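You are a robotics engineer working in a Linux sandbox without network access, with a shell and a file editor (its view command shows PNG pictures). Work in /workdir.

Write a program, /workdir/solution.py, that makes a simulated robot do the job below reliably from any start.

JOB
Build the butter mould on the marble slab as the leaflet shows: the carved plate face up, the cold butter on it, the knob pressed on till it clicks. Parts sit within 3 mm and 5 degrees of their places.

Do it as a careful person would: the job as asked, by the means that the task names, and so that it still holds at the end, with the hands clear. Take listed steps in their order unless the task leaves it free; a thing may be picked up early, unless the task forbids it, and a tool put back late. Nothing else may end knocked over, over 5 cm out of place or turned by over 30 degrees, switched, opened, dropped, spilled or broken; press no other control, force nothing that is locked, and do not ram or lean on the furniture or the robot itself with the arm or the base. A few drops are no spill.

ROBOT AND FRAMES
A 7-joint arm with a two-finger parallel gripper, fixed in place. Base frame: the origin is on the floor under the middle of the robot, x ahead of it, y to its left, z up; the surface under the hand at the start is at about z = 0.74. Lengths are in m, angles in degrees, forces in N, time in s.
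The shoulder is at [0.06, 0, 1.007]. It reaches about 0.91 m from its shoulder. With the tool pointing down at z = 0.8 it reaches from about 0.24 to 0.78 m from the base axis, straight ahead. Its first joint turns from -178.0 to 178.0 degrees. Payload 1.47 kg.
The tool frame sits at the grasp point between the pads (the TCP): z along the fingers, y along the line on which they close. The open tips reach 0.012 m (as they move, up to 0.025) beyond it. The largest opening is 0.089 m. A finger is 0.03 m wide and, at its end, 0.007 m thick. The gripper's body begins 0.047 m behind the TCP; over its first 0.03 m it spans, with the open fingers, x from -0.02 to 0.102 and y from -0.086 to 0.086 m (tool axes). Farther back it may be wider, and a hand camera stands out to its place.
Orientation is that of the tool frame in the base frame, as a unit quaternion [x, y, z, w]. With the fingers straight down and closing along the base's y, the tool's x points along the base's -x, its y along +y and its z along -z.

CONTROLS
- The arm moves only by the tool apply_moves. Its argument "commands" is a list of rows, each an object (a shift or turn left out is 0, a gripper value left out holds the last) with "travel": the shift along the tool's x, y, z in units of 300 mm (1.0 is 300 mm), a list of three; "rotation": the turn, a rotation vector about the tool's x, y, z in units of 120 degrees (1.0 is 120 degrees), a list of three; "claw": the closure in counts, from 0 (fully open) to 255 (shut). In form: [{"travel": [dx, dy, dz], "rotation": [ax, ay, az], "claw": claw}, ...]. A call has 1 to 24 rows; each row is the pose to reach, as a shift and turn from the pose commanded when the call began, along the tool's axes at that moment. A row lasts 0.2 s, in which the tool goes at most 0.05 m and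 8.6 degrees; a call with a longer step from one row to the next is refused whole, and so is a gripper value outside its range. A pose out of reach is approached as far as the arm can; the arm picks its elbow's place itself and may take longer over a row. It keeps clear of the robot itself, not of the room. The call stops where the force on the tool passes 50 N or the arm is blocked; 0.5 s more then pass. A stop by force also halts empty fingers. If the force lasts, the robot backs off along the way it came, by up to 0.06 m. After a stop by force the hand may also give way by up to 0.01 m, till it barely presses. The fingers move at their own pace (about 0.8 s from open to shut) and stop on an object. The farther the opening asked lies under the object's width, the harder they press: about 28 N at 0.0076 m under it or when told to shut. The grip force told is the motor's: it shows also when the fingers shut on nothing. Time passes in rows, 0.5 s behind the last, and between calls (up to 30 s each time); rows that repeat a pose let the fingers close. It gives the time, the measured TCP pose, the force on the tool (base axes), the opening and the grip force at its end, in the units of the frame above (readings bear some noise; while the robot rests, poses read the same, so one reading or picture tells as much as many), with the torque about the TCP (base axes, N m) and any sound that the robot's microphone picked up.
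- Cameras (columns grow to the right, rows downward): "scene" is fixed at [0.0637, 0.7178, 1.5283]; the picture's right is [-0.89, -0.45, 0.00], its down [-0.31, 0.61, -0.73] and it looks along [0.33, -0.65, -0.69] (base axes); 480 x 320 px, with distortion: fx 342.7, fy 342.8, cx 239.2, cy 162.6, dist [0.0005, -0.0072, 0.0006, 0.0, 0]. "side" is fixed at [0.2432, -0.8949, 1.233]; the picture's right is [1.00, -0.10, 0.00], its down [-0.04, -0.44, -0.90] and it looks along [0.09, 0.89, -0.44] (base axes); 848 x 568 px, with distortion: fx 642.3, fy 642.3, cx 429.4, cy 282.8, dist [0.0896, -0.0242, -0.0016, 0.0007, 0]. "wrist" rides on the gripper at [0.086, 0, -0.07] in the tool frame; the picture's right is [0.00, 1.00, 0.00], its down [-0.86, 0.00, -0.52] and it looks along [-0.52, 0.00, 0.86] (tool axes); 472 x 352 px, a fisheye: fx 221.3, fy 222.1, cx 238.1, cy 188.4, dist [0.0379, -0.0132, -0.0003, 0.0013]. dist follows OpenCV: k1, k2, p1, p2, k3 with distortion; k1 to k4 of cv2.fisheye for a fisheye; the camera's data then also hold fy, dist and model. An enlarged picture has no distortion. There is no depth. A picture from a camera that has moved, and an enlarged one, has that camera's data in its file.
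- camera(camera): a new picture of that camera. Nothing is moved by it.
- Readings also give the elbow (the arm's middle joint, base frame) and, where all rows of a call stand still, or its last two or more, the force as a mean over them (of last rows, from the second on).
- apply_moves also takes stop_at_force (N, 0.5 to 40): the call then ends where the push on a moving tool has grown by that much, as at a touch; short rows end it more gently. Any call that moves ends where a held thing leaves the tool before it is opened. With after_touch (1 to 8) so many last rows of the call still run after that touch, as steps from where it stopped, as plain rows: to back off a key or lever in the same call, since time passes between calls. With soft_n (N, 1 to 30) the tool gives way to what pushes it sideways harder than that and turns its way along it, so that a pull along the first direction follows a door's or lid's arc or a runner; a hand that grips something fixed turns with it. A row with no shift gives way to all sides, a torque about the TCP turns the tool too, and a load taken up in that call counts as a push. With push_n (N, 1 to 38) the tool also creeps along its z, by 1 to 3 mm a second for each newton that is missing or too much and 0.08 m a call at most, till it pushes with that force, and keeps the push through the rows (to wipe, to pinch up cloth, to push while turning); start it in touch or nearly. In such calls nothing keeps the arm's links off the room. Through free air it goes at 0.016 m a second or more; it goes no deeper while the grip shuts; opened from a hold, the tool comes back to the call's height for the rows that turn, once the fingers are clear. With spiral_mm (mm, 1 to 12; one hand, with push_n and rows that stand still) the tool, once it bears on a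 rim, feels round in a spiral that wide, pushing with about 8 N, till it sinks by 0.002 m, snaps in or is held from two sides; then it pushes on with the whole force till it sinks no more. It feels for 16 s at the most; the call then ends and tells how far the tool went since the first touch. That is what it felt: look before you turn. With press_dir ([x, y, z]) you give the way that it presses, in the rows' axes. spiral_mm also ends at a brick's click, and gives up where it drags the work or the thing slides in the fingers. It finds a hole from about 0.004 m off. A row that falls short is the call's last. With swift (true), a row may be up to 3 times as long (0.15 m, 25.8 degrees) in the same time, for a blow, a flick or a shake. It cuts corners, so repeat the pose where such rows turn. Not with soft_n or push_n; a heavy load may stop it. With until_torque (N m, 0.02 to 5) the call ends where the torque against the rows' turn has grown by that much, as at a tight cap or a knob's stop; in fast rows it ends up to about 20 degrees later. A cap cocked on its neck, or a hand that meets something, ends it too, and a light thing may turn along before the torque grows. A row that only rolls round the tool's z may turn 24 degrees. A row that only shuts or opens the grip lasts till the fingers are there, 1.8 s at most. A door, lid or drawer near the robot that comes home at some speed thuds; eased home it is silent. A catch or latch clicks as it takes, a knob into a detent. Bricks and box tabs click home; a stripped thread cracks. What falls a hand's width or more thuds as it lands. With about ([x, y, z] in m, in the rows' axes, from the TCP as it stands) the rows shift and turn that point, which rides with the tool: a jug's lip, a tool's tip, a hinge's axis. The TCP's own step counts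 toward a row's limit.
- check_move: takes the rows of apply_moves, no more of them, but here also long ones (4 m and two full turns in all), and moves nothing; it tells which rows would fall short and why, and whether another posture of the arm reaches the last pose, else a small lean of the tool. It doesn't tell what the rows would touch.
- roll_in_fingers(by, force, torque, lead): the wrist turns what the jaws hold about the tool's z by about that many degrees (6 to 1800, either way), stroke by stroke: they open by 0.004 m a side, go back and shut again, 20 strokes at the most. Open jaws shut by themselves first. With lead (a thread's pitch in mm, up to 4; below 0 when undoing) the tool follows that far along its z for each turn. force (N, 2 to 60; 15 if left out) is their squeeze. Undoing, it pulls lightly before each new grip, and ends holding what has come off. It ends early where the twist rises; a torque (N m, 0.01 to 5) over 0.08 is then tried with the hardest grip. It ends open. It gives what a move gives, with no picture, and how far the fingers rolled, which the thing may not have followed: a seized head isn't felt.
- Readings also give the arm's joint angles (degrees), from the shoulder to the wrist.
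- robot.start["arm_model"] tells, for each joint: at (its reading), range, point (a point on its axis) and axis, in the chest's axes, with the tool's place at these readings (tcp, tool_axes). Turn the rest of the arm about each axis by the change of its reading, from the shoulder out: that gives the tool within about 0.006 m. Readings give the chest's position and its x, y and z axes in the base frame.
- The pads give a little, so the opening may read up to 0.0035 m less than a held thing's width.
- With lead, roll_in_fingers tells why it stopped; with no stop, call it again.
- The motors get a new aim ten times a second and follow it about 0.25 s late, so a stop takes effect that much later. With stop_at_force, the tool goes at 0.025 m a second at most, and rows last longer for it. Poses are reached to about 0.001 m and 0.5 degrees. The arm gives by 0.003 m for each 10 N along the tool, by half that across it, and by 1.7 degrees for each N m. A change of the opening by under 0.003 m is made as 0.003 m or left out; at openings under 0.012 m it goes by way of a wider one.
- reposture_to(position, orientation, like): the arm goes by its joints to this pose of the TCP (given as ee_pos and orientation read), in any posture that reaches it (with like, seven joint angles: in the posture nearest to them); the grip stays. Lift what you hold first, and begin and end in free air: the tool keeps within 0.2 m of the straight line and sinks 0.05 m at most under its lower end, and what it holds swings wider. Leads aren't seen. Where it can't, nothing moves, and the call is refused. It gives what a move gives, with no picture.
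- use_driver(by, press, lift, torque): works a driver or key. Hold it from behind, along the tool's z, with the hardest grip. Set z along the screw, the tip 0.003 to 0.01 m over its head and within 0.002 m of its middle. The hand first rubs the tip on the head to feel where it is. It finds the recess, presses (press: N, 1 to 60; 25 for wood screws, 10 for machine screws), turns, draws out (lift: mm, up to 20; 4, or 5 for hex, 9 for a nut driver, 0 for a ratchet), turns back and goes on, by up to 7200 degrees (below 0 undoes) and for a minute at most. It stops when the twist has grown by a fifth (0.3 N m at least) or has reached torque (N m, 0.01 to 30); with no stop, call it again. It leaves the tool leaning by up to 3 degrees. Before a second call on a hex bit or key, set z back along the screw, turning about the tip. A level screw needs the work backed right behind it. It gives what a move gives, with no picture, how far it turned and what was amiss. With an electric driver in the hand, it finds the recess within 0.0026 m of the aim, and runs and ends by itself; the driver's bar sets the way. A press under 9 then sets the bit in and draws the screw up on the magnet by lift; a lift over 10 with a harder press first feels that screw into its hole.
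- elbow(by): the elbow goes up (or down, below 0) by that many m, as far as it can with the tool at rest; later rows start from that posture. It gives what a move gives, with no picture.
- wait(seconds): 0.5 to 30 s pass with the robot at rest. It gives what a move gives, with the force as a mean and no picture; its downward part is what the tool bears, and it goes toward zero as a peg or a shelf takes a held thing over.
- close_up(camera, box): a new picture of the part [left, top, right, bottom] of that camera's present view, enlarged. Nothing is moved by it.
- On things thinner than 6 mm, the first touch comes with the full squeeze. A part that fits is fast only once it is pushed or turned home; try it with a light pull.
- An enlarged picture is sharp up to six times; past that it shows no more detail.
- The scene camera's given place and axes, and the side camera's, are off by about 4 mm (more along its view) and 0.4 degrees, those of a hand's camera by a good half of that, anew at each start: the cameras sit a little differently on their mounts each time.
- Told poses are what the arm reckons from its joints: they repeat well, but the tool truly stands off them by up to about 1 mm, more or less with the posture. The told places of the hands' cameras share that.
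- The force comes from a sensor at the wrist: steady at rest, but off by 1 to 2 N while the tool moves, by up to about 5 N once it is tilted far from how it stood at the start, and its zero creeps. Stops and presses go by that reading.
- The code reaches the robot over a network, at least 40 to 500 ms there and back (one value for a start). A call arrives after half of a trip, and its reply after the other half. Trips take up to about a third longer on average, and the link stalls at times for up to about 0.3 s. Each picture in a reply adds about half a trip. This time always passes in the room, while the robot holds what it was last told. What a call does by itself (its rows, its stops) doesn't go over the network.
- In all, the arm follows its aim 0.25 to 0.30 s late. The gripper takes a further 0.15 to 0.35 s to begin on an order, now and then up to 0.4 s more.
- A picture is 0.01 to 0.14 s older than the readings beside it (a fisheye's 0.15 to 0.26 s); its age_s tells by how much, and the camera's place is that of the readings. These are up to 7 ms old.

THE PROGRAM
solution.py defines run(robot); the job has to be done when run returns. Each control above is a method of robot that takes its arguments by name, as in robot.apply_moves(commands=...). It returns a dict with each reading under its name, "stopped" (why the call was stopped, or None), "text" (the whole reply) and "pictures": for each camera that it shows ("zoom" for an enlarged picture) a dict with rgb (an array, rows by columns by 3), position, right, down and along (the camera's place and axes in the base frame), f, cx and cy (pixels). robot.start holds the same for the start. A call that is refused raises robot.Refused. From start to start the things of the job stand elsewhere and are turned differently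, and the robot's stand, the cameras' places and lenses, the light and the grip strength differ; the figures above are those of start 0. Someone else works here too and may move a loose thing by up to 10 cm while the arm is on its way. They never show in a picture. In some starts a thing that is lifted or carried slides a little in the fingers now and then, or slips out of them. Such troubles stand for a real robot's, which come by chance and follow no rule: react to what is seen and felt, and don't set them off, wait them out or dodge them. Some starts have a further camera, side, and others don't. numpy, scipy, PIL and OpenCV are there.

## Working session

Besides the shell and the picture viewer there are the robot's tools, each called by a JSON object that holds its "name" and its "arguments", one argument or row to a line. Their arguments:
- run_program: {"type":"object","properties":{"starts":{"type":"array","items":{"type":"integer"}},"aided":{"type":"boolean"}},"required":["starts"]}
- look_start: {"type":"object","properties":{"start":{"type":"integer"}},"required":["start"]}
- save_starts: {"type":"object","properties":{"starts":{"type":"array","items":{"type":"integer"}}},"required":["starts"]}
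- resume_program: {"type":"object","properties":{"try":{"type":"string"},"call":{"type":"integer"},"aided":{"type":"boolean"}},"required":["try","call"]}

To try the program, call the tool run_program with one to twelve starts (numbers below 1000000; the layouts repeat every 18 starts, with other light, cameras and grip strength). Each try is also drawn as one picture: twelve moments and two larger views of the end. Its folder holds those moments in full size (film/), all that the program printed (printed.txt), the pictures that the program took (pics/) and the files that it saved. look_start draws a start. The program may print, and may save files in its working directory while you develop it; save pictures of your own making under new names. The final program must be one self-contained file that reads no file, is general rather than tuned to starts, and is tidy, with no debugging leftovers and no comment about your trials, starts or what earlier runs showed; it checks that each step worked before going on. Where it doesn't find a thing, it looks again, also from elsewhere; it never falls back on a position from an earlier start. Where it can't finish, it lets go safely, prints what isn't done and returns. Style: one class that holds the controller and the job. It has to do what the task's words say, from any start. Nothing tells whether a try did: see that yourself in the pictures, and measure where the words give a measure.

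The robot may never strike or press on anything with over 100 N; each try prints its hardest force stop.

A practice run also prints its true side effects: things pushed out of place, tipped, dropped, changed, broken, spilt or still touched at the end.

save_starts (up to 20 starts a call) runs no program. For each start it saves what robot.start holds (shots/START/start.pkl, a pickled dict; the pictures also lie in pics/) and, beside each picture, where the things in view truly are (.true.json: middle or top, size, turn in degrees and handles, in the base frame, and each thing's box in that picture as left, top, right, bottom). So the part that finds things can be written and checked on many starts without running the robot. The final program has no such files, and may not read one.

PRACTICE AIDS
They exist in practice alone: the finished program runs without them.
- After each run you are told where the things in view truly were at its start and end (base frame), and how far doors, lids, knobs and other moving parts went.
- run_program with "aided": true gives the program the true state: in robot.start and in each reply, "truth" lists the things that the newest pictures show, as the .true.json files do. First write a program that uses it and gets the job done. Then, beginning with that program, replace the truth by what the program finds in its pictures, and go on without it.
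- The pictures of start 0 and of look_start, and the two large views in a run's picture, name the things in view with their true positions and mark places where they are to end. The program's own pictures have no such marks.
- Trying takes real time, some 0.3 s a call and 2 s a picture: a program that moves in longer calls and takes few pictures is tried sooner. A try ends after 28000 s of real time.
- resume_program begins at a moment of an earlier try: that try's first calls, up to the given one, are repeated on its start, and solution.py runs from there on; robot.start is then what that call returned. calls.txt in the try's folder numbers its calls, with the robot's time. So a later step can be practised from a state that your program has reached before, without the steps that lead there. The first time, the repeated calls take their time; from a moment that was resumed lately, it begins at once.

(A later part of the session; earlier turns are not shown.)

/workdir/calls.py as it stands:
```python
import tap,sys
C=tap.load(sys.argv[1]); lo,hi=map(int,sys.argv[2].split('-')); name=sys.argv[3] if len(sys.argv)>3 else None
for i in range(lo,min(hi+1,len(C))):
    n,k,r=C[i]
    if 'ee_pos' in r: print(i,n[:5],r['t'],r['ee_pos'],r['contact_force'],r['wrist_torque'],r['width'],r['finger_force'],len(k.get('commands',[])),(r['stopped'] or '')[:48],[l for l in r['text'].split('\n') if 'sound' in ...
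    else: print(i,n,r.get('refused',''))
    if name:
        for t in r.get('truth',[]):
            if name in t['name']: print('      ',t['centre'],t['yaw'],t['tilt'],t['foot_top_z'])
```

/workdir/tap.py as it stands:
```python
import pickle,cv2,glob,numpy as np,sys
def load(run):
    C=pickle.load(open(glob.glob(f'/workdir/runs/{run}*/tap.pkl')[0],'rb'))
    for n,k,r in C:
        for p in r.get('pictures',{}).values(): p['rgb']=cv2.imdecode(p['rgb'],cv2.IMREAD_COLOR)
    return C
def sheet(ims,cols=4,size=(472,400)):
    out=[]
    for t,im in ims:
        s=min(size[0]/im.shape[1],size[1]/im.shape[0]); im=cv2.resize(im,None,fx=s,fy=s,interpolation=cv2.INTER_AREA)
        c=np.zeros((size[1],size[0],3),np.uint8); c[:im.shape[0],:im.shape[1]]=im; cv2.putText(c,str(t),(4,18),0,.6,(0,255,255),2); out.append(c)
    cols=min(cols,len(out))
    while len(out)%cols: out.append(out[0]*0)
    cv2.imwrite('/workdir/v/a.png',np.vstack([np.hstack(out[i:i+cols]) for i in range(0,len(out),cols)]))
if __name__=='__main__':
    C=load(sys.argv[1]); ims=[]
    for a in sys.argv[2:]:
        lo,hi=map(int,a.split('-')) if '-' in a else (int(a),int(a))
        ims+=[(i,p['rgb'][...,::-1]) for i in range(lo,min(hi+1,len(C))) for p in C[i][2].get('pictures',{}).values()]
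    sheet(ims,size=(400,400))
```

```bash
cd /workdir && awk '$1>=183 && $1<=210' runs/032_start77/log.txt | cut -c1-140; python3 calls.py 032_start77 186-204 brass | cut -c1-150; python3 tap.py 032_start77 187 189 194 199
```

```text
 183 mould 0.853 [0.28 0.01 0.19 0.00 0.01 -0.04]
 183 inspect end 0.923 [0.08 -0.36 0.74 0.05 -0.16 0.20]
 183 BUILT end 0.466 0.737 False
 183 PLAN staple 0.0121 [-0.00 -0.00 37.12 0.00 180.00 0.00] 0.032 1 0
 185 elbow [2.0, 13.0, -45.6, 103.2, 10.1, 67.9, 71.2] None
 186   review staple 113 0.814 0.414
 186   review block 140 0.899 0.455
 186   review staple 109 0.843 0.319
 186   review knob 0 0 0.414
 189 refit staple 0.866 [5.03 0.35 0.13 0.00 -0.01 0.23]
 191 refit staple 0.84 [0.81 0.36 0.11 -0.00 -0.01 0.24]
 195 grip 14 11.6
 196 held 0.744 [-0.02 -0.41 1.38 0.00 0.04 0.04]
 202 held 0.769 [0.25 -0.19 -0.21 0.01 -0.59 -0.03]
 202 mould 0.858 [-0.11 -0.36 0.02 -0.02 0.05 0.07]
 205 stopped stopped in row 3: the force on the tool changed by [0.5784, 0.0755, 0.8669] [-0.2, -0.4, 0.1]
 205 lowered 7.5 1.19 17.2 [-0.2, -0.4, 0.1]
 207 held 0.778 [0.16 -0.00 -0.44 0.00 -0.40 -0.02]
 207 mould 0.884 [0.14 -0.11 0.06 -0.02 0.02 -0.15]
 209 stopped stopped in row 3: the force on the tool changed by [0.5766, 0.0754, 0.8665] [-0.5, -0.7, 0.1]
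 209 lowered 7 0.455 16.3 [-0.5, -0.7, 0.1]
186 camera 
       [0.473, -0.49, 0.756] -175.0 5 [0.739, 0.772]
       [0.676, -0.298, 0.752] 99.0 0 [0.74, 0.765]
187 apply 317.8 [0.4628, -0.3316, 0.9795] [-0.1, -0.4, -0.4] [0.05, -0.02, 0.02] 0.0319 0.1 2  []
       [0.473, -0.49, 0.756] -175.0 5 [0.739, 0.772]
       [0.676, -0.298, 0.752] 99.0 0 [0.74, 0.765]
188 apply 320.5 [0.4729, -0.4947, 0.8401] [-0.8, -0.3, -0.5] [0.05, -0.14, 0.0] 0.0319 0.1 10  []
       [0.473, -0.49, 0.756] -175.0 5 [0.739, 0.772]
       [0.676, -0.298, 0.752] 99.0 0 [0.74, 0.765]
189 close_up 
       [0.473, -0.49, 0.756] -175.0 5 [0.739, 0.772]
       [0.676, -0.298, 0.752] 99.0 0 [0.74, 0.765]
190 apply 323.5 [0.4731, -0.4849, 0.7977] [-0.3, -0.4, -0.3] [0.05, -0.06, 0.02] 0.0319 0.0 4  []
       [0.473, -0.49, 0.756] -175.0 5 [0.739, 0.772]
       [0.676, -0.298, 0.752] 99.0 0 [0.74, 0.765]
191 close_up 
       [0.473, -0.49, 0.756] -175.0 5 [0.739, 0.772]
       [0.676, -0.298, 0.752] 99.0 0 [0.74, 0.765]
192 apply 325.0 [0.4734, -0.484, 0.7976] [0.1, -0.6, -0.3] [0.08, -0.01, 0.02] 0.0319 0.1 2  []
       [0.473, -0.49, 0.756] -175.0 5 [0.739, 0.772]
       [0.676, -0.298, 0.752] 99.0 0 [0.74, 0.765]
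193 apply 327.2 [0.4717, -0.4837, 0.7772] [0.0, -0.1, -0.1] [0.01, -0.01, 0.02] 0.0319 0.1 7  []
       [0.473, -0.49, 0.756] -175.0 5 [0.739, 0.772]
       [0.676, -0.298, 0.752] 99.0 0 [0.74, 0.765]
194 apply 328.9 [0.4718, -0.4838, 0.7775] [0.0, -0.1, -0.2] [0.01, -0.01, 0.02] 0.016 0.1 2  []
       [0.473, -0.49, 0.756] -175.0 5 [0.739, 0.772]
       [0.676, -0.298, 0.752] 99.0 0 [0.74, 0.765]
195 apply 330.2 [0.4718, -0.4838, 0.7776] [0.1, -0.2, -0.3] [0.01, -0.01, 0.02] 0.014 11.6 2  []
       [0.472, -0.49, 0.756] -175.0 5 [0.739, 0.772]
       [0.676, -0.298, 0.752] 99.0 0 [0.74, 0.765]
196 camera 
       [0.472, -0.49, 0.756] -175.0 5 [0.739, 0.772]
       [0.676, -0.298, 0.752] 99.0 0 [0.74, 0.765]
197 apply 332.2 [0.4717, -0.4842, 0.7917] [0.0, -0.5, -1.5] [0.07, -0.02, 0.01] 0.014 12.3 5  []
       [0.472, -0.49, 0.77] -175.0 5 [0.754, 0.786]
       [0.676, -0.298, 0.752] 99.0 0 [0.74, 0.765]
198 apply 337.1 [0.6803, -0.2155, 0.8025] [-0.1, -1.0, -1.0] [0.13, -0.01, 0.0] 0.014 11.9 20  []
       [0.684, -0.22, 0.781] -140.0 5 [0.765, 0.797]
       [0.676, -0.298, 0.752] 99.0 0 [0.74, 0.765]
199 apply 341.8 [0.5783, 0.0758, 0.8924] [-0.1, -0.6, -1.2] [0.08, -0.03, 0.01] 0.014 11.8 20  []
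       [0.584, 0.074, 0.871] -110.0 5 [0.854, 0.887]
       [0.676, -0.298, 0.752] 99.0 0 [0.74, 0.765]
200 apply 342.7 [0.5786, 0.0755, 0.8924] [-0.2, -0.5, -1.1] [0.07, -0.04, 0.02] 0.014 12.1 1  []
       [0.584, 0.073, 0.871] -110.0 5 [0.854, 0.887]
       [0.676, -0.298, 0.752] 99.0 0 [0.74, 0.765]
201 camera 
       [0.584, 0.073, 0.871] -110.0 5 [0.854, 0.887]
       [0.676, -0.298, 0.752] 99.0 0 [0.74, 0.765]
202 close_up 
       [0.584, 0.073, 0.871] -110.0 5 [0.854, 0.887]
       [0.676, -0.298, 0.752] 99.0 0 [0.74, 0.765]
203 apply 345.8 [0.5785, 0.0755, 0.8927] [0.1, -0.7, -1.2] [0.1, 0.0, 0.02] 0.014 28.3 2  []
       [0.584, 0.073, 0.871] -110.0 5 [0.855, 0.887]
       [0.676, -0.298, 0.752] 99.0 0 [0.74, 0.765]
204 apply 347.8 [0.5773, 0.0752, 0.8696] [-0.2, -0.4, -0.8] [0.06, -0.05, 0.02] 0.014 28.1 6  []
       [0.583, 0.073, 0.848] -110.0 5 [0.832, 0.864]
       [0.676, -0.298, 0.752] 99.0 0 [0.74, 0.765]
```

View /workdir/v/a.png

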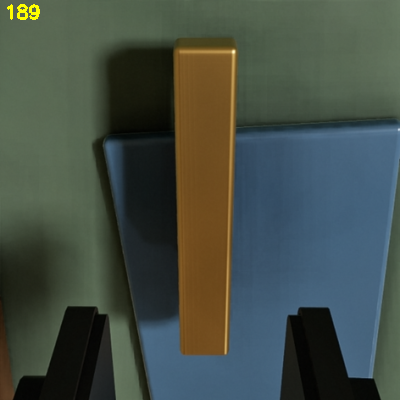

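```bash
cd /workdir && wc -l src/*.py && cat src/a_head.py src/b_geom.py
```

```text
   108 src/a_head.py
   249 src/b_geom.py
   364 src/c_vision.py
   302 src/d_arm.py
   223 src/e_plan.py
   221 src/f_find.py
   362 src/g_job.py
    66 src/z_dev.py
  1895 total
"""Builds the butter mould on the marble slab in the order of the leaflet.

All things are found in the pictures of the hand camera by fitting edge models to them.
A pose is a 4 x 4 matrix. A thing's frame has its origin in the middle of its underside,
z up, x along its length and y across it, the way in which the fingers close on it.
"""
import contextlib
import itertools
from types import SimpleNamespace

import cv2
import numpy as np
from scipy.spatial.transform import Rotation

MM = 0.001
DEG = np.pi / 180
TABLE_Z = 0.74
SURVEY_Z = 1.15
WALL_DISTANCE = 0.78  # beyond this, what is not counter may be wall
FARTHEST = 0.95  # things are sought up to this far from the shoulder's axis

# Length, width and height of each thing's body, in mm.
SIZE = {"slab": (260, 160, 24), "side": (182, 18, 66), "end": (60, 14, 66),
        "staple": (88, 14, 25), "plate": (102, 50, 12), "butter": (99, 47, 42),
        "block": (102, 50, 24), "knob": (34, 34, 34), "rest": (100, 48, 22),
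        "tile": (130, 80, 6), "leaflet": (420, 193, 265)}
LOOSE = {"side": 2, "butter": 1, "block": 1, "end": 2, "plate": 1, "rest": 1, "tile": 1,
         "staple": 2, "knob": 1}
PROPPED = ("butter", "staple")  # these may lie on the tile or the rest
ORDER = ("plate", "butter", "side", "side", "end", "end", "staple", "staple", "block", "knob")
# Colour of each top face against the counter's: log red/green, log green/blue, log green.
COLOUR = {"slab": (0.19, -0.15, 0.4), "side": (0.35, 0.13, 0.2), "end": (0.39, 0.17, 0.13),
          "staple": (0.43, 0.45, -0.05), "plate": (0.55, 0.2, -0.65), "butter": (0.22, 0.22, 0.5),
          "block": (0.4, 0.2, 0.08), "knob": (0.53, 0.25, -0.5), "rest": (0.58, 0.27, -0.5),
          "tile": (-0.17, -0.39, -0.15), "leaflet": (0.19, -0.12, 0.45)}
GLARE = (0.17, 0.0, 0.65)

# The mould's measures, in mm.
PIN_X, PIN_Y, PIN_HEIGHT = 78.0, 35.0, 18.0
HOLE_X, HOLE_RADIUS = 78.2, 3.7
GROOVE_X, GROOVE_WIDTH, GROOVE_DEPTH = 59.2, 15.4, 5.1
STAPLE_LEG = 16.0
STUD_HEIGHT = 9.0
LEAFLET_RUN = 150.0

# For each part, in mm: the height of the fingertips over its underside, how far off its middle it
# may be taken, the heights over its seat at which it enters and below which it may be let go, and
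# how far beside its place it may be left.
TIPS = {"plate": 2, "butter": 20, "side": 47, "end": 47, "staple": 12, "block": 13.5, "knob": 5}
OFF_MIDDLE = {"plate": 28, "butter": 16, "side": 30, "end": 7, "staple": 20, "block": 24, "knob": 0}
ENTRY = {"plate": 0, "butter": 0, "side": 18, "end": 66, "staple": 16, "block": 12, "knob": 9}
RELEASE = {"plate": 1.5, "butter": 1.5, "side": 10.5, "end": 10.5, "staple": 7, "block": 2, "knob": 3}
LEEWAY = {"plate": 0.8, "butter": 1.6, "side": 2.0, "end": 2.2, "staple": 2.2, "block": 2.4, "knob": 2.4}
# The parts that a part fits into.
MATES = {"end": ("side",), "staple": ("side",), "block": ("side", "end"), "knob": ("block",)}
# The own axes about which half a turn leaves a part's shape the same.
SYMMETRY = {"side": (1,), "end": (0, 1, 2), "butter": (0, 1, 2), "plate": (0, 1, 2), "block": (2,), "staple": (2,)}
# The turns (degrees) that lay an upright part on each of its faces.
FACES = ((0, 0, 0), (0, 90, 0), (0, -90, 0), (90, 0, 0), (-90, 0, 0), (180, 0, 0))

FULL_OPENING = 0.0889
WIDEST = 0.07  # of what the fingers are put round
MOST_SLANT = 62 * DEG  # of the fingers against the plumb line
# How far under a part's width the fingers are asked to close, in mm.
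LIGHT_GRIP, TURNING_GRIP, FIRM_GRIP, BUTTER_GRIP = 3.5, 6.0, 9.0, 4.2
PRESS_DEPTHS = (21, 24, 27, 30, 33, 36)  # mm, asked of the arm for one row
TALLEST = 0.07  # of the things that stand loose on the counter
PART_ROOM, HAND_ROOM = 0.027, 0.014  # kept free under a carried part and under the hand
CELL, CELLS = 0.004, 640  # the map of heights, centred on the base

STEPS = 12  # samples to each side of an edge
MOUNT_SPREAD = (3 * MM,) * 3 + (0.3 * DEG,) * 3
MIN_RATING, SURE_RATING = 0.3, 0.6
SEARCH_REACH, SEARCH_HEIGHT = 0.16, 0.15  # of the room in which a lost part is sought at a time

# Headings of the hand for views from all sides, and for views from between those.
ALL_ROUND, BETWEEN = (135, 45, -45, -135), (165, 90, 0, -90)
UP, ALONG = np.array([0.0, 0.0, 1.0]), np.array([1.0, 0.0, 0.0])


class ButterMould:
    """The controller and the job."""

    def __init__(self, robot):
        self.robot = robot
        self.models = {kind: self.build_model(kind) for kind in SIZE}
        self.hand_skins = {}
        self.random = np.random.default_rng(0)
        self.trials = np.vstack([np.zeros(6), self.random.uniform(-1, 1, (1500, 6))])
        self.counter_colour = np.array([105, 122, 98], np.float32)
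        self.mount_fix = np.eye(4)
        self.reply = self.tool = self.opening = None
        self.held = None  # a part with its pose in the tool frame
        self.clicked = False  # whether the knob was heard to take
        self.read(robot.start)
        self.aim = self.tool
        self.chest = np.array(robot.start["chest position"])
        self.shoulder = self.chest + robot.start["arm_model"]["point"][0]
        self.lens = robot.start["pictures"]["wrist"]
        self.mount = np.linalg.inv(self.tool) @ self.make_view(self.lens).told
        self.counter = None  # its outline
        self.mould = None  # the slab with the built parts
        self.built = []  # parts with their seats in the slab's frame
        self.things = []  # everything else on the counter
        self.missing = []  # things that are not where they were last known to be
        self.target = self.tool  # where the hand last set out for
        self.failures = []  # the targets of the steps that failed since a part was last built in

    # ------------------------------------------------------------------ poses

    @staticmethod
    def pose(shift=(0, 0, 0), turn=(0, 0, 0)):
        """A pose from a shift (m) and a rotation vector (rad)."""
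        pose = np.eye(4)
        pose[:3, :3] = cv2.Rodrigues(np.array(turn, float))[0]
        pose[:3, 3] = shift
        return pose

    @staticmethod
    def between(start, end):
        """The shift and rotation vector from one pose to another, in the axes of the first."""
        step = np.linalg.inv(start) @ end
        return np.r_[step[:3, 3], Rotation.from_matrix(step[:3, :3]).as_rotvec()]

    @staticmethod
    def apply(pose, points):
        return np.asarray(points) @ pose[:3, :3].T + pose[:3, 3]

    @staticmethod
    def unit(vectors):
        return vectors / (np.linalg.norm(vectors, axis=-1, keepdims=True) + 1e-12)

    @staticmethod
    def yaw(pose):
        return np.arctan2(-pose[0, 1], pose[1, 1])

    @staticmethod
    def lean(pose):
        return np.arccos(np.clip(pose[2, 2], -1, 1))

    @staticmethod
    def wrapped(angle):
        return (angle + np.pi) % (2 * np.pi) - np.pi

    @staticmethod
    def raised(pose, height):
        pose = pose.copy()
        pose[2, 3] += height
        return pose

    @staticmethod
    def thing(kind, pose):
        return SimpleNamespace(kind=kind, pose=pose)

    def hand_pose(self, position, yaw, tilt=0.0):
        """Fingers down, the camera's side towards yaw, the tips swung that way by tilt."""
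        return (self.pose(position, (0, 0, yaw)) @ self.pose(turn=(np.pi, 0, 0))
                @ self.pose(turn=(0, tilt, 0)))

    # ------------------------------------------------------------------ models
    # An edge sample is a row: the point on the axis of the edge's rounding, the tangent, the
    # normals of its two faces, the rounding's radius, and its weights as outline and as crease.

    def edge(self, start, end, first, second, radius=0.0, crease=1.0, spacing=4.0):
        start, end, first, second = (np.array(v, float) for v in (start, end, first, second))
        length = np.linalg.norm(end - start)
        count = max(2, int(round(length / spacing)))
        margin = min(radius + 0.5, 0.25 * length)
        tangent = (end - start) / length
        along = margin + (np.arange(count) + 0.5) / count * (length - 2 * margin)
        inset = radius * (first + second) / (1 + first @ second)
        return [[*(start + s * tangent - inset), *tangent, *first, *second, radius, 1.0, crease]
                for s in along]

    def prism(self, outline, bottom, top, radius, crease=1.0, spacing=4.0):
        """The edges of an upright prism with an anticlockwise outline."""
        rows = []
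        for before, start, end in zip(np.roll(outline, 1, 0), outline, np.roll(outline, -1, 0)):
            incoming, outgoing = self.unit(start - before), self.unit(end - start)
            outward = (outgoing[1], -outgoing[0], 0)
            rows += self.edge((*start, top), (*end, top), outward, (0, 0, 1), radius, crease, spacing)
            rows += self.edge((*start, bottom), (*end, bottom), outward, (0, 0, -1), radius,
                              crease, 2 * spacing)
            if incoming[0] * outgoing[1] - incoming[1] * outgoing[0] > 0:
                rows += self.edge((*start, bottom), (*start, top), (incoming[1], -incoming[0], 0),
                                  outward, radius, 0.5 * crease, 1.5 * spacing)
        return rows

    def ring(self, centre, ring_radius, first, second, radius=0.0, crease=1.0, count=12):
        """A level circular edge; its faces' normals are given as slopes in degrees."""
        rows = []
        for angle in (np.arange(count) + 0.5) * 2 * np.pi / count:
            out = np.array([np.cos(angle), np.sin(angle), 0])
            normals = [out * np.cos(s * DEG) + (0, 0, np.sin(s * DEG)) for s in (first, second)]
            rows.append([*(centre + ring_radius * out), -out[1], out[0], 0, *normals[0],
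                         *normals[1], radius, 1.0, crease])
        return rows

    def shaft(self, x, y, bottom, top, radius, count=5):
        """The outline of an upright cylinder."""
        return [[x, y, z, 0, 0, 1, a, 0, 0, 0, b, 0, radius, 1.0, 0.0]
                for a, b in itertools.product((-1, 1), repeat=2)
                for z in bottom + (np.arange(count) + 0.5) / count * (top - bottom)]

    def pin(self, x, y, bottom, height, radius):
        shoulder = bottom + height - 2.0
        return (self.shaft(x, y, bottom, shoulder, radius, int(height / 2))
                + self.ring((x, y, bottom), radius, -90, 0)
                + self.ring((x, y, shoulder), radius, 0, 37, crease=0.0)
                + self.ring((x, y, bottom + height), radius - 1.5, 37, 90, crease=0.0))

    def build_model(self, kind, squash=0.0):
        """Edge samples, and boxes (lowest and highest corner): those that fill the thing, its bulk
        that holds it, and the core over which the pads can close."""
        length, width, height = size = np.subtract(SIZE[kind], squash)
        x, y = length / 2, width / 2
        outline = np.array([(-x, -y), (x, -y), (x, y), (-x, y)])
        boxes = [((-x, -y, 0), (x, y, height))]
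        bulk = list(boxes)
        if kind == "side":
            near, far = GROOVE_X - GROOVE_WIDTH / 2, GROOVE_X + GROOVE_WIDTH / 2
            floor = GROOVE_DEPTH - y
            notches = [point for a, b in ((-far, -near), (near, far))
                       for point in ((a, -y), (a, floor), (b, floor), (b, -y))]
            rows = self.prism(np.vstack([outline[:1], notches, outline[1:]]), 0, height, 0.0)
            for hole in (-HOLE_X, HOLE_X):
                rows += self.ring((hole, 0, height), HOLE_RADIUS, 90, 90)
            boxes = [((-x, floor, 0), (x, y, height))]
            boxes += [((a, -y, 0), (b, y, height)) for a, b in ((-x, -far), (-near, near), (far, x))]
        elif kind == "slab":
            rows = self.prism(outline, 0, height, 2.5, 0.2, 10.0)
            for a, b in itertools.product((-PIN_X, PIN_X), (-PIN_Y, PIN_Y)):
                rows += self.pin(a, b, height, PIN_HEIGHT, 3.0)
                bulk.append(((a - 3, b - 3, 0), (a + 3, b + 3, height + PIN_HEIGHT)))
        elif kind == "staple":
            rows = self.prism(outline, STAPLE_LEG, height, 1.5, 0.3, 2.5)
            boxes, bulk = [((-x, -y, STAPLE_LEG), (x, y, height))], [((-x, -y, STAPLE_LEG), (x, y, height))]
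            for leg in (-PIN_Y, PIN_Y):
                rows += self.shaft(leg, 0, 2, STAPLE_LEG, 3.0)
                boxes.append(((leg - 2, -2, 0), (leg + 2, 2, STAPLE_LEG)))
                bulk.append(((leg - 3, -3, 0), (leg + 3, 3, STAPLE_LEG)))
        elif kind == "knob":
            rows = (self.ring((0, 0, 28), 11, 0, 90, 6.0, 0.0, 36)
                    + self.ring((0, 0, 23), 12, -90, 0, 5.0, 0.0, 36)
                    + self.shaft(0, 0, 23, 28, 17.0, 3) + self.shaft(0, 0, 0, 11, 11.0)
                    + self.ring((0, 0, 0), 11, -90, 0, count=16))
            boxes = [((-7, -7, 0), (7, 7, 33)), ((-14, -8, 19), (14, 8, 32)),
                     ((-8, -14, 19), (8, 14, 32))]
        elif kind == "leaflet":
            corners = np.array([(-x, -y, 5), (x, -y, 5), (x, LEAFLET_RUN - y, height),
                                (-x, LEAFLET_RUN - y, height)])
            face = self.unit(np.array([0, 5 - height, LEAFLET_RUN]))
            rows = [row for a, b in zip(corners, np.roll(corners, -1, 0))
                    for row in self.edge(a, b, face, face, spacing=12.0)]
            boxes = [((-x, LEAFLET_RUN * k / 16 - y, 0), (x, y, height * k / 16)) for k in range(1, 16)]
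            bulk = [((-x - 5, LEAFLET_RUN * (k - 1.5) / 16 - y, 0), (x + 5, y, 5 + height * k / 16))
                    for k in range(1, 17)]
        else:
            radius, crease = {"butter": (3.0, 0.3), "rest": (2.0, 0.3)}.get(kind, (0.4, 1.0))
            rows = self.prism(outline, 0, height, radius, crease, 3.0)
            if kind == "block":
                rows += self.pin(0, 0, height, STUD_HEIGHT, 3.5)
                bulk.append(((-3.5, -3.5, 0), (3.5, 3.5, height + STUD_HEIGHT)))
        rows = np.array(rows, float)
        core = ((-6, -6, 19), (6, 6, 31)) if kind == "knob" else bulk[0]
        return SimpleNamespace(
            points=rows[:, :3] * MM, tangents=rows[:, 3:6], first=rows[:, 6:9], second=rows[:, 9:12],
            radii=rows[:, 12] * MM, outline=rows[:, 13], crease=rows[:, 14],
            boxes=np.array(boxes, float) * MM, bulk=np.array(bulk, float) * MM,
            core=np.array(core, float) * MM, size=size * MM)

    def build_mould(self):
        """One model of the slab with the parts on it, in the slab's frame."""
        members = [(self.models["slab"], np.eye(4))]
        members += [(self.models[part.kind], part.seat) for part in self.built]
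        mould = SimpleNamespace(size=self.models["slab"].size, core=self.models["slab"].core)
        mould.points = np.vstack([self.apply(seat, model.points) for model, seat in members])
        for name in ("tangents", "first", "second"):
            setattr(mould, name, np.vstack([getattr(model, name) @ seat[:3, :3].T for model, seat in members]))
        for name in ("radii", "outline", "crease"):
            setattr(mould, name, np.concatenate([getattr(model, name) for model, _ in members]))
        for name in ("boxes", "bulk"):
            setattr(mould, name, np.vstack([np.sort(self.apply(seat, getattr(model, name)), axis=1)
                                            for model, seat in members]))
        self.models["mould"] = mould

    @staticmethod
    def tip_depth(opening):
        """How far the fingertips reach beyond the TCP; the fingers swing on 55 mm links."""
        return np.sqrt(0.055 ** 2 - (opening / 2 - 0.009) ** 2) - 0.0298

    def hand_boxes(self, opening):
        """Boxes in the tool frame that hold the fingers and the gripper's body."""
        tip, half = self.tip_depth(opening) / MM, opening / 2 / MM
        finger = [((-15.5, half, tip - 14), (15.5, half + 8, tip)),
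                  ((-16, half, tip - 30), (16, half + 11, tip - 14)),
                  ((-16, half, tip - 42), (16, half + 18, tip - 30)),
                  ((-17, half, tip - 56), (17, half + 33, tip - 42)),
                  ((-20, min(half, 10), -100), (20, max(half + 42, 62), tip - 56))]
        mirrored = [((a[0], -b[1], a[2]), (b[0], -a[1], b[2])) for a, b in finger]
        return np.array(finger + mirrored + [((-38, -55, -150), (38, 55, -47))]) * MM

    @staticmethod
    def skin(boxes, spacing):
        """Points on the faces of boxes."""
        points = []
        for low, high in boxes:
            axes = [np.linspace(a, b, 2 + int((b - a) / spacing)) for a, b in zip(low, high)]
            grid = np.stack(np.meshgrid(*axes), axis=-1).reshape(-1, 3)
            points.append(grid[(np.isclose(grid, low) | np.isclose(grid, high)).any(1)])
        return np.vstack(points)

    def corners(self, thing):
        """The corners of the boxes of a thing's bulk, in the base frame."""
        return self.apply(thing.pose, [list(itertools.product(*box.T)) for box in self.models[thing.kind].bulk])

    def middle(self, thing):
        return self.apply(thing.pose, self.models[thing.kind].size * UP / 2)

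    def turned(self, thing, turn):
        """The pose of a thing after a turn about its own axes through its middle."""
        middle = self.models[thing.kind].size * UP / 2
        return thing.pose @ self.pose(middle, turn) @ self.pose(-middle)

    def laid(self, kind, face, place, yaw):
        """The pose of a part that lies on the counter on one of its faces."""
        part = self.thing(kind, self.pose(turn=yaw * UP) @ self.pose(turn=np.multiply(face, DEG)))
        part.pose[:3, 3] = *(place - self.middle(part))[:2], TABLE_Z - self.corners(part)[..., 2].min()
        return part.pose

    def hand_points(self, opening):
        """Points in the tool frame on the fingers, and points on the rest of the hand."""
        key = round(opening / MM)
        if key not in self.hand_skins:
            boxes = self.hand_boxes(key * MM)
            body = np.array([((-20, -50, -77), (104, 50, -47)), ((-42, -62, -150), (108, 62, -77)),
                             ((-60, -60, -320), (60, 60, -150))]) * MM
            self.hand_skins[key] = (self.skin(boxes[[0, 1, 2, 3, 5, 6, 7, 8]], 6 * MM),
                                    np.vstack([self.skin([*boxes[[4, 9]], body[0]], 13 * MM),
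                                               self.skin(body[1:], 23 * MM)]))
        return self.hand_skins[key]

    def gap(self, points, things):
        """The least distance from points in the base frame to things; below 0 inside one."""
        least = 0.1
        for thing in things:
            boxes = self.models[thing.kind].bulk
            local = self.apply(np.linalg.inv(thing.pose), points)
            local = local[((local > boxes[:, 0].min(0) - least) & (local < boxes[:, 1].max(0) + least)).all(1)]
            if len(local):
                beyond = np.maximum(boxes[:, 0] - local[:, None], local[:, None] - boxes[:, 1])
                distance = np.linalg.norm(np.maximum(beyond, 0), axis=-1) + np.minimum(beyond.max(-1), 0)
                least = min(least, distance.min())
                if least <= 0:
                    break
        return least
```

```bash
cd /workdir && cat src/g_job.py | head -330
```

```text
    # ------------------------------------------------------------------ taking and setting down

    def settle(self, part):
        """Rests a part's pose on the counter where it is nearly so, and flat if nothing props it."""
        def sunk():
            return TABLE_Z - self.corners(part)[..., 2].min()

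        axis = np.abs(part.pose[2, :3]).argmax()
        if abs(sunk()) < 4 * MM and abs(part.pose[2, axis]) > np.cos(12 * DEG):
            skin = self.skin(self.models[part.kind].bulk, 5 * MM)
            if self.clearance(part.pose, skin, self.obstacles(part)) > 2 * MM:
                part.pose = self.turned(part, np.cross(np.eye(3)[axis], part.pose[2, :3]) * np.sign(part.pose[2, axis]))
            part.pose = self.raised(part.pose, sunk())

    def refit(self, part):
        """Corrects the pose of a loose part from a close view, and gives how far it was off."""
        views, others = [self.look_at(part)], [other for other in self.obstacles(part) if other.kind != "tile"]
        self.settle(part)
        fitted = self.best_fit(part.kind, [part.pose], views, self.spread(part), others, 8 * MM)
        self.log("refit", part.kind, fitted.support, self.mmdeg(np.linalg.inv(part.pose) @ fitted.pose))  #DBG
        if fitted.support < 0.6:
            self.lose(part)
        moved = np.abs(self.corners(fitted) - self.corners(part)).max()
        part.pose = fitted.pose
        return moved

    def lose(self, part):
        """Breaks a step off because a loose part is not as it was seen."""
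        self.things = self.obstacles(part, self.mould)
        self.missing.append(part)
        raise InterruptedError(f"the {part.kind} is not where it was")

    def take(self, hold):
        """Closes the fingers on a loose part and lifts it a little."""
        part, self.clicked = hold.part, False
        self.grip(hold.opening)
        hover = self.raised(part.pose @ hold.before, 0.01)
        if not self.travel(self.raised(hover, max(0, TABLE_Z + TALLEST + 0.03 - hover[2, 3]))):
            raise InterruptedError(f"the way to the {part.kind} is not free")
        for _ in range(3):
            moved = self.refit(part)
            if moved > 5 * MM and self.hold(part, hold.grasp, hold.width, 0).opening != hold.opening:
                raise InterruptedError(f"the {part.kind} has moved")
            near = np.linalg.norm((part.pose @ hold.before - self.tool)[:3, 3]) < 4 * MM
            if not self.glide(part.pose @ hold.before, stop_at_force=4):
                self.lose(part)
            if near and moved < 3 * MM:
                break
        if not self.glide(part.pose @ hold.grasp, 0.004, stop_at_force=4):
            self.lose(part)
        self.grip(hold.width + 2.5 * MM)
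        self.grip(hold.width - hold.squeeze)
        self.log("grip", self.opening / MM, self.reply["finger_force"])  #DBG
        off = self.between(self.tool, part.pose @ hold.grasp) * (1, 0, 1, 0, 1, 0)
        self.held = SimpleNamespace(kind=part.kind, width=hold.width,
                                    pose=self.pose(off[:3], off[3:]) @ np.linalg.inv(hold.grasp))
        if not (abs(self.opening - hold.width + MM) < 3.5 * MM and self.sight_held([self.look()], (0,))):
            self.held = None
            self.grip(hold.opening)
            self.lose(part)
        self.things = self.obstacles(part, self.mould)
        height = 0.015 + ENTRY[part.kind] * MM * self.on_slab(part)
        if not self.glide(self.raised(self.commanded(), height), 0.005, stop_at_force=15):
            self.lose(self.let_go())

    def sight_held(self, views, slides=range(0, 22, 3)):
        """Corrects the pose of the held part, which may have slid down (mm); False if it is not seen."""
        kind, in_hand = self.held.kind, self.held.pose
        axes, reach = np.abs(in_hand[:3, :3].T), 5 * MM
        spread = np.r_[axes @ (5, 2, 5), axes @ (0.5, 5, 0.8)]
        if kind == "butter":
            kind = "squeezed butter"
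            self.models[kind] = self.build_model("butter", axes[:, 1] * ((self.held.width - self.opening) / MM + 0.7))
        elif kind == "knob":
            spread[3:] = 3, 3, 0.1
        elif kind == "staple":  # seen end on, a tilt and a shift along its length look much the same
            spread, reach = np.r_[axes @ (0.4, 1.5, 3), axes @ (0.5, 1.5, 0.8)], 2 * MM

        def fit(*swings):
            pads = self.pose((self.tip_depth(self.opening) - 7 * MM) * UP)
            poses = [self.tool @ pads @ self.pose(turn=(0, swing * DEG, 0)) @ np.linalg.inv(pads) @ in_hand for swing in swings]
            guesses = [self.raised(pose, -slide * MM) for pose in poses for slide in slides]
            return self.best_fit(kind, guesses, views, spread, [self.mould], reach)

        fitted = fit(0)
        for swing in (3, 6, 10, 16, 24):
            if fitted.support < 0.8 - swing / 200 and len(slides) > 1:
                swung = fit(swing, -swing)
                fitted = swung if swung.support > fitted.support + 0.04 + swing / 200 else fitted
        self.log("held", fitted.support, self.mmdeg(np.linalg.inv(self.tool @ in_hand) @ fitted.pose))  #DBG
        if fitted.support > 0.5:
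            self.held.pose = np.linalg.inv(self.tool) @ fitted.pose
        return fitted.support > 0.5

    def let_go(self):
        """Opens the fingers a little, draws them back and gives the part as it was left."""
        held, self.held = self.held, None
        part = self.thing(held.kind, self.tool @ held.pose)
        self.things.append(part)
        self.grip(held.width + 8 * MM)
        self.draw_back(self.depth(held.kind, np.linalg.inv(held.pose)) + 0.02)
        return part

    def put_down(self, pose):
        """Sets the held part down on the counter, by sight and then by touch."""
        def tool(height):
            return self.raised(pose, height) @ np.linalg.inv(self.held.pose)

        if not self.travel(tool(PART_ROOM)):
            raise InterruptedError("the way to a free place is blocked")
        self.sight_held([self.look(), self.look_at(self.thing(self.held.kind, self.tool @ self.held.pose))])
        hand = self.apply(tool(0), np.vstack(self.hand_points(self.opening)))
        if self.glide(tool(0.007), 0.005, stop_at_force=4):
            self.glide(tool(max(-4 * MM, TABLE_Z + 0.5 * MM - hand[:, 2].min())), 0.0015, stop_at_force=2)
        self.log("put down", self.mmdeg(np.linalg.inv(pose) @ self.tool @ self.held.pose), self.reply["contact_force"])  #DBG
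        part = self.let_go()
        part.pose = pose
        self.refit(part)

    def set_aside(self):
        """Gets rid of the held part on the free counter, or else right under the hand."""
        self.lift(0.03, 0.006)
        self.sight_held([self.look()])
        part, grasp = self.thing(self.held.kind, self.tool @ self.held.pose), np.linalg.inv(self.held.pose)
        face = max(FACES, key=lambda face: self.pose(turn=np.multiply(face, DEG))[2, :3] @ part.pose[2, :3])
        place = self.free_place(part, SimpleNamespace(grasp=grasp, width=self.held.width, face=face))
        if place is not None and self.route(self.raised(place, PART_ROOM) @ grasp) is not None:
            return self.put_down(place)
        self.glide(self.raised(self.tool, TABLE_Z - self.tool[2, 3]), 0.005, stop_at_force=3)
        self.lose(self.let_go())

    # ------------------------------------------------------------------ seating

    def sight_mould(self, views, others, mates=()):
        """Corrects the pose of the mould and the seats of some kinds of its parts from close views."""
        fitted = self.best_fit("mould", [self.mould.pose], views, (3, 3, 1, 0.15, 0.15, 1), others, 4 * MM)
        self.log("mould", fitted.support, self.mmdeg(np.linalg.inv(self.mould.pose) @ fitted.pose))  #DBG
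        if fitted.support < 0.45:
            raise InterruptedError("the mould is not as it was")
        self.mould.pose = fitted.pose
        for member in self.built:
            if member.kind in mates:
                fitted = self.fit_member(member, views, others, (0.7, 0.7, 0.2, 0.3, 0.1, 0.4), 1.5 * MM)
                if fitted.support > 0.45:
                    member.seat = np.linalg.inv(self.mould.pose) @ fitted.pose
        self.build_mould()

    def fit_member(self, member, views, others, spread, reach):
        others = others + [thing for thing, part in zip(self.members(), self.built) if part is not member]
        return self.fit(member.kind, self.mould.pose @ member.seat, views, spread, others, reach)

    def sight(self, slot):
        """Measures the held part and the mould in the same views."""
        part = self.thing(slot.kind, self.tool @ self.held.pose)
        views = [self.look(), self.look_at(part, self.thing(slot.kind, self.goal(slot)))]
        if not self.sight_held(views):
            raise InterruptedError(f"the {slot.kind} is not seen in the fingers")
        part.pose = self.tool @ self.held.pose
        self.sight_mould(views, [part, *self.things], MATES.get(slot.kind, ()))

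    def seating(self, slot, *offset):
        """The tool pose that has the held part at an offset (mm) from its seat."""
        return self.goal(slot) @ self.pose(np.multiply(offset, MM)) @ np.linalg.inv(self.held.pose)

    def lowest(self, slot):
        """How far over its seat (mm) the held part is when the fingers near the mould."""
        fingers = self.hand_points(self.opening + 4 * MM)[0]
        return next(height for height in np.arange(-2.5, 100, 0.5)
                    if self.gap(self.apply(self.seating(slot, 0, 0, height), fingers), [self.mould]) > 1.2 * MM)

    def lower(self, slot, aside, force):
        """Lowers the held part till it bears or the fingers near the mould; gives its misfit."""
        self.glide(self.seating(slot, *aside, self.lowest(slot)), 0.004, stop_at_force=force)
        self.log("lowered", self.lowest(slot), *self.misfit(self.tool @ self.held.pose, slot), self.reply["contact_force"])  #DBG
        return self.misfit(self.tool @ self.held.pose, slot)

    def insert(self, slot):
        """Brings the held part into its seat, far enough to be let go."""
        kind = slot.kind
        if not self.travel(self.seating(slot, 0, 16 * (kind == "side"), ENTRY[kind] + PART_ROOM / MM)):
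            raise InterruptedError("the way to the mould is not free")
        self.sight(slot)
        if kind != "butter":
            self.grip(self.held.width - FIRM_GRIP * MM)
        for attempt in range(9):
            aside = self.trials[attempt, :2] * 0.22 * attempt * (ENTRY[kind] > 0)
            enough = max(RELEASE[kind], min(self.lowest(slot), ENTRY[kind] - 5.5, 20)) + 1.5
            self.glide(self.seating(slot, *aside, ENTRY[kind] + 4), 0.005, stop_at_force=6)
            off, height = self.lower(slot, aside, 3)
            if enough < height < ENTRY[kind] - 1:
                off, height = self.lower(slot, aside, 7)
            if height > enough:
                self.sight(slot)
                off, height = self.misfit(self.tool @ self.held.pose, slot)
            if height <= enough and (ENTRY[kind] > 0 or off < 0.6 * LEEWAY[kind] + 0.04 * attempt):
                return
        self.lift((ENTRY[kind] + 10 - height) * MM, 0.005)
        raise InterruptedError(f"the {kind} does not go in")

    def inspect(self, part, slot):
        """Measures a part that was let go in a slot against the mould."""
        goal = self.goal(slot)
        views = [self.look(), self.look_at(self.thing(part.kind, goal))]
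        self.sight_mould(views, self.things)
        goal = self.goal(slot)
        spread = (2, 2, 2, 1, 1.5, 1.5) if ENTRY[part.kind] else (2, 2, 0.3, 0.2, 0.2, 1.5)
        guesses = [self.raised(goal, height * MM) for height in range(0, 1 + min(ENTRY[part.kind], 20), 5)]
        fitted = self.best_fit(part.kind, guesses, views, spread, self.obstacles(part), 4 * MM)
        self.log("inspect", part.kind, fitted.support, self.mmdeg(np.linalg.inv(goal) @ fitted.pose))  #DBG
        if fitted.support < 0.55:
            self.lose(part)
        part.pose = fitted.pose

    def press_knob(self, tool):
        """Presses on the knob's top till it clicks: briefly, for butter yields to a long push."""
        self.glide(self.raised(tool, 3 * MM), 0.004, stop_at_force=2)
        for depth in PRESS_DEPTHS:
            if not self.clicked:
                self.glide(self.raised(self.commanded(), -8 * MM), 0.001, stop_at_force=1.5)
                start = self.commanded()
                self.follow([self.raised(start, -depth * MM), self.raised(start, 2 * MM)])
                self.log("pressed", depth, self.clicked)  #DBG
        if not self.clicked:
            raise RuntimeError("the knob did not click")

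    def push_home(self, part, slot):
        """Presses a part that has entered its seat down with the shut fingers."""
        height = self.misfit(part.pose, slot)[1]
        top = self.goal(slot) @ self.pose((0.025 * (part.kind == "block"), 0, (SIZE[part.kind][2] + height) * MM))
        self.grip(0.0)
        tools = [self.hand_pose(top[:3, 3] + self.tip_depth(0.0) * UP, self.yaw(top) + turn) for turn in self.turns("knob")]
        tool = min(tools, key=lambda tool: self.awkwardness(self.raised(tool, 0.005), 0.0, self.obstacles(part)))
        if not self.travel(self.raised(tool, 0.015)):
            raise InterruptedError("the way to the mould is not free")
        if part.kind == "knob":
            self.press_knob(tool)
        else:
            self.glide(self.raised(tool, -(height + 3) * MM), 0.003, stop_at_force=6)
        self.log("pushed")  #DBG
        self.lift(0.03, 0.008)
        self.grip(0.05)
        self.inspect(part, slot)

    def adopt(self, part):
        """Counts a loose part as built in if it sits in a slot, after pushing it home if need be."""
        kind = part.kind
        slot = min(self.slots(kind), key=lambda slot: self.misfit(part.pose, slot)[0])
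        off, height = self.misfit(part.pose, slot)
        entered = self.lean(part.pose) < 8 * DEG and off < LEEWAY[kind] + 1.5 and height < ENTRY[kind] - 1
        if entered and (not self.clicked if kind == "knob" else height > 2.0):
            self.push_home(part, slot)
            off, height = self.misfit(part.pose, slot)
        if kind == "knob":
            if not (entered and self.clicked):
                return False
            part.pose = self.goal(slot)
        elif self.lean(part.pose) > 3 * DEG or off > LEEWAY[kind] or abs(height) > 2.0:
            return False
        self.things = self.obstacles(part, self.mould)
        self.built.append(SimpleNamespace(kind=kind, slot=slot, seat=np.linalg.inv(self.mould.pose) @ part.pose))
        self.failures = []
        self.build_mould()
        self.log("BUILT", kind, off, height, self.clicked)  #DBG
        return True

    # ------------------------------------------------------------------ the job

    def on_slab(self, part):
        local = self.apply(np.linalg.inv(self.mould.pose), self.corners(part))
        return (np.abs(local[..., :2]) < self.models["slab"].size[:2] / 2).all(-1).any()

    def rearrange(self, parts):
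        """Lays one of some parts on the free counter, nearer to upright, or else one that hems them in."""
        near = [thing for thing in self.things if thing.kind in ORDER and all(thing is not part for part in parts)]
        gaps = [self.clearance(thing.pose, self.skin(self.models[thing.kind].bulk, 0.01), parts) for thing in near]
        for part in parts + [near[index] for index in np.argsort(gaps) if gaps[index] < 0.07]:
            plan = self.plan_move(part)
            if plan is not None:
                self.log("MOVE", part.kind, plan.cost, self.mmdeg(plan.hold.grasp), plan.hold.opening, plan.place[2, :3], plan.place[:2, 3] / MM)  #DBG
                self.take(plan.hold)
                return self.put_down(plan.place)
        raise RuntimeError(f"the {parts[0].kind} can't be taken where it lies")

    def advance(self, kind):
        """Takes the next step towards building in a part of a kind."""
        parts = [thing for thing in self.things if thing.kind == kind]
        if any(self.adopt(part) for part in parts):
            return
        strewn = [thing for thing in self.things if thing.kind in ORDER and self.on_slab(thing)]
        if len(strewn) > 1 or strewn and strewn[0].kind != kind:
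            return self.rearrange(sorted(strewn, key=lambda thing: -self.corners(thing)[..., 2].max()))
        plans = [plan for plan in map(self.plan, strewn or parts) if plan is not None]
        if not plans:
            return self.rearrange(strewn or parts)
        plan = min(plans, key=lambda plan: plan.cost)
        self.log("PLAN", kind, plan.cost, self.mmdeg(plan.hold.grasp), plan.hold.opening, plan.slot.number, plan.slot.turn / DEG)  #DBG
        halfway = (plan.hold.part.pose + self.mould.pose)[:3, 3] / 2
        if not self.failures:
            self.review_things(self.circle(halfway, (90 * np.sign(self.polar(self.tool)[3]),), 0.36), ORDER)
        if self.missing:
            raise InterruptedError(f"the {self.missing[0].kind} has moved")
        self.take(plan.hold)
        self.insert(plan.slot)
        self.inspect(self.let_go(), plan.slot)

    def check(self):
        """Looks at the mould from all sides and tells whether all its parts are in their places."""
        self.review_mould(self.circle(self.apply(self.mould.pose, 0.06 * UP), ALL_ROUND, 0.28, self.mould))
        return not self.missing

    def recover(self):
        """Frees the hand, looks round where a step broke off, and finds what is missing."""
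        spot = np.r_[(self.middle(self.missing[-1]) if self.missing else self.tool[:3, 3])[:2], TABLE_Z + 0.03]
        if self.held is not None:
            self.set_aside()
        self.grip(min(self.opening + 0.015, FULL_OPENING))
        if self.tool[2, 3] < TABLE_Z + 0.2:
            self.draw_back(0.04)
        views = self.circle(spot, ALL_ROUND, 0.3)
        self.review_things(views, (*ORDER, "rest"))
        if np.linalg.norm(spot - self.mould.pose[:3, 3]) < 0.28:
            self.check()
        while self.missing:
            lost = max(self.missing, key=lambda thing: np.prod(SIZE[thing.kind]))
            self.search(lost, views, spot)
            self.missing = [thing for thing in self.missing if thing is not lost]

    def build(self):
        """Builds the mould part by part, and makes good whatever breaks a step off."""
```

```bash
cd /workdir && cat src/g_job.py | tail -n +331
```

```text
        upset = False
        for _ in range(80):
            try:
                if upset or self.missing:
                    self.recover()
                upset = False
                if len(self.built) < len(ORDER):
                    self.advance(ORDER[len(self.built)])
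                elif self.check():
                    return
            except InterruptedError as reason:
                print(f"Looking again: {reason}.")
                self.log("INTERRUPTED", reason)  #DBG
                self.failures.append(self.target)
                upset = True
        raise RuntimeError("too many steps failed")

    def run(self):
        try:
            self.survey()
            self.build()
            print("The butter mould is built.")
        except (RuntimeError, self.robot.Refused) as reason:
            print(f"Not done: {', '.join(ORDER[len(self.built):]) or 'the last check'} ({reason}).")
            with contextlib.suppress(InterruptedError, self.robot.Refused):
                if self.held is not None:
                    self.set_aside()
            self.lift(0.08)


def run(robot):
    ButterMould(robot).run()
```

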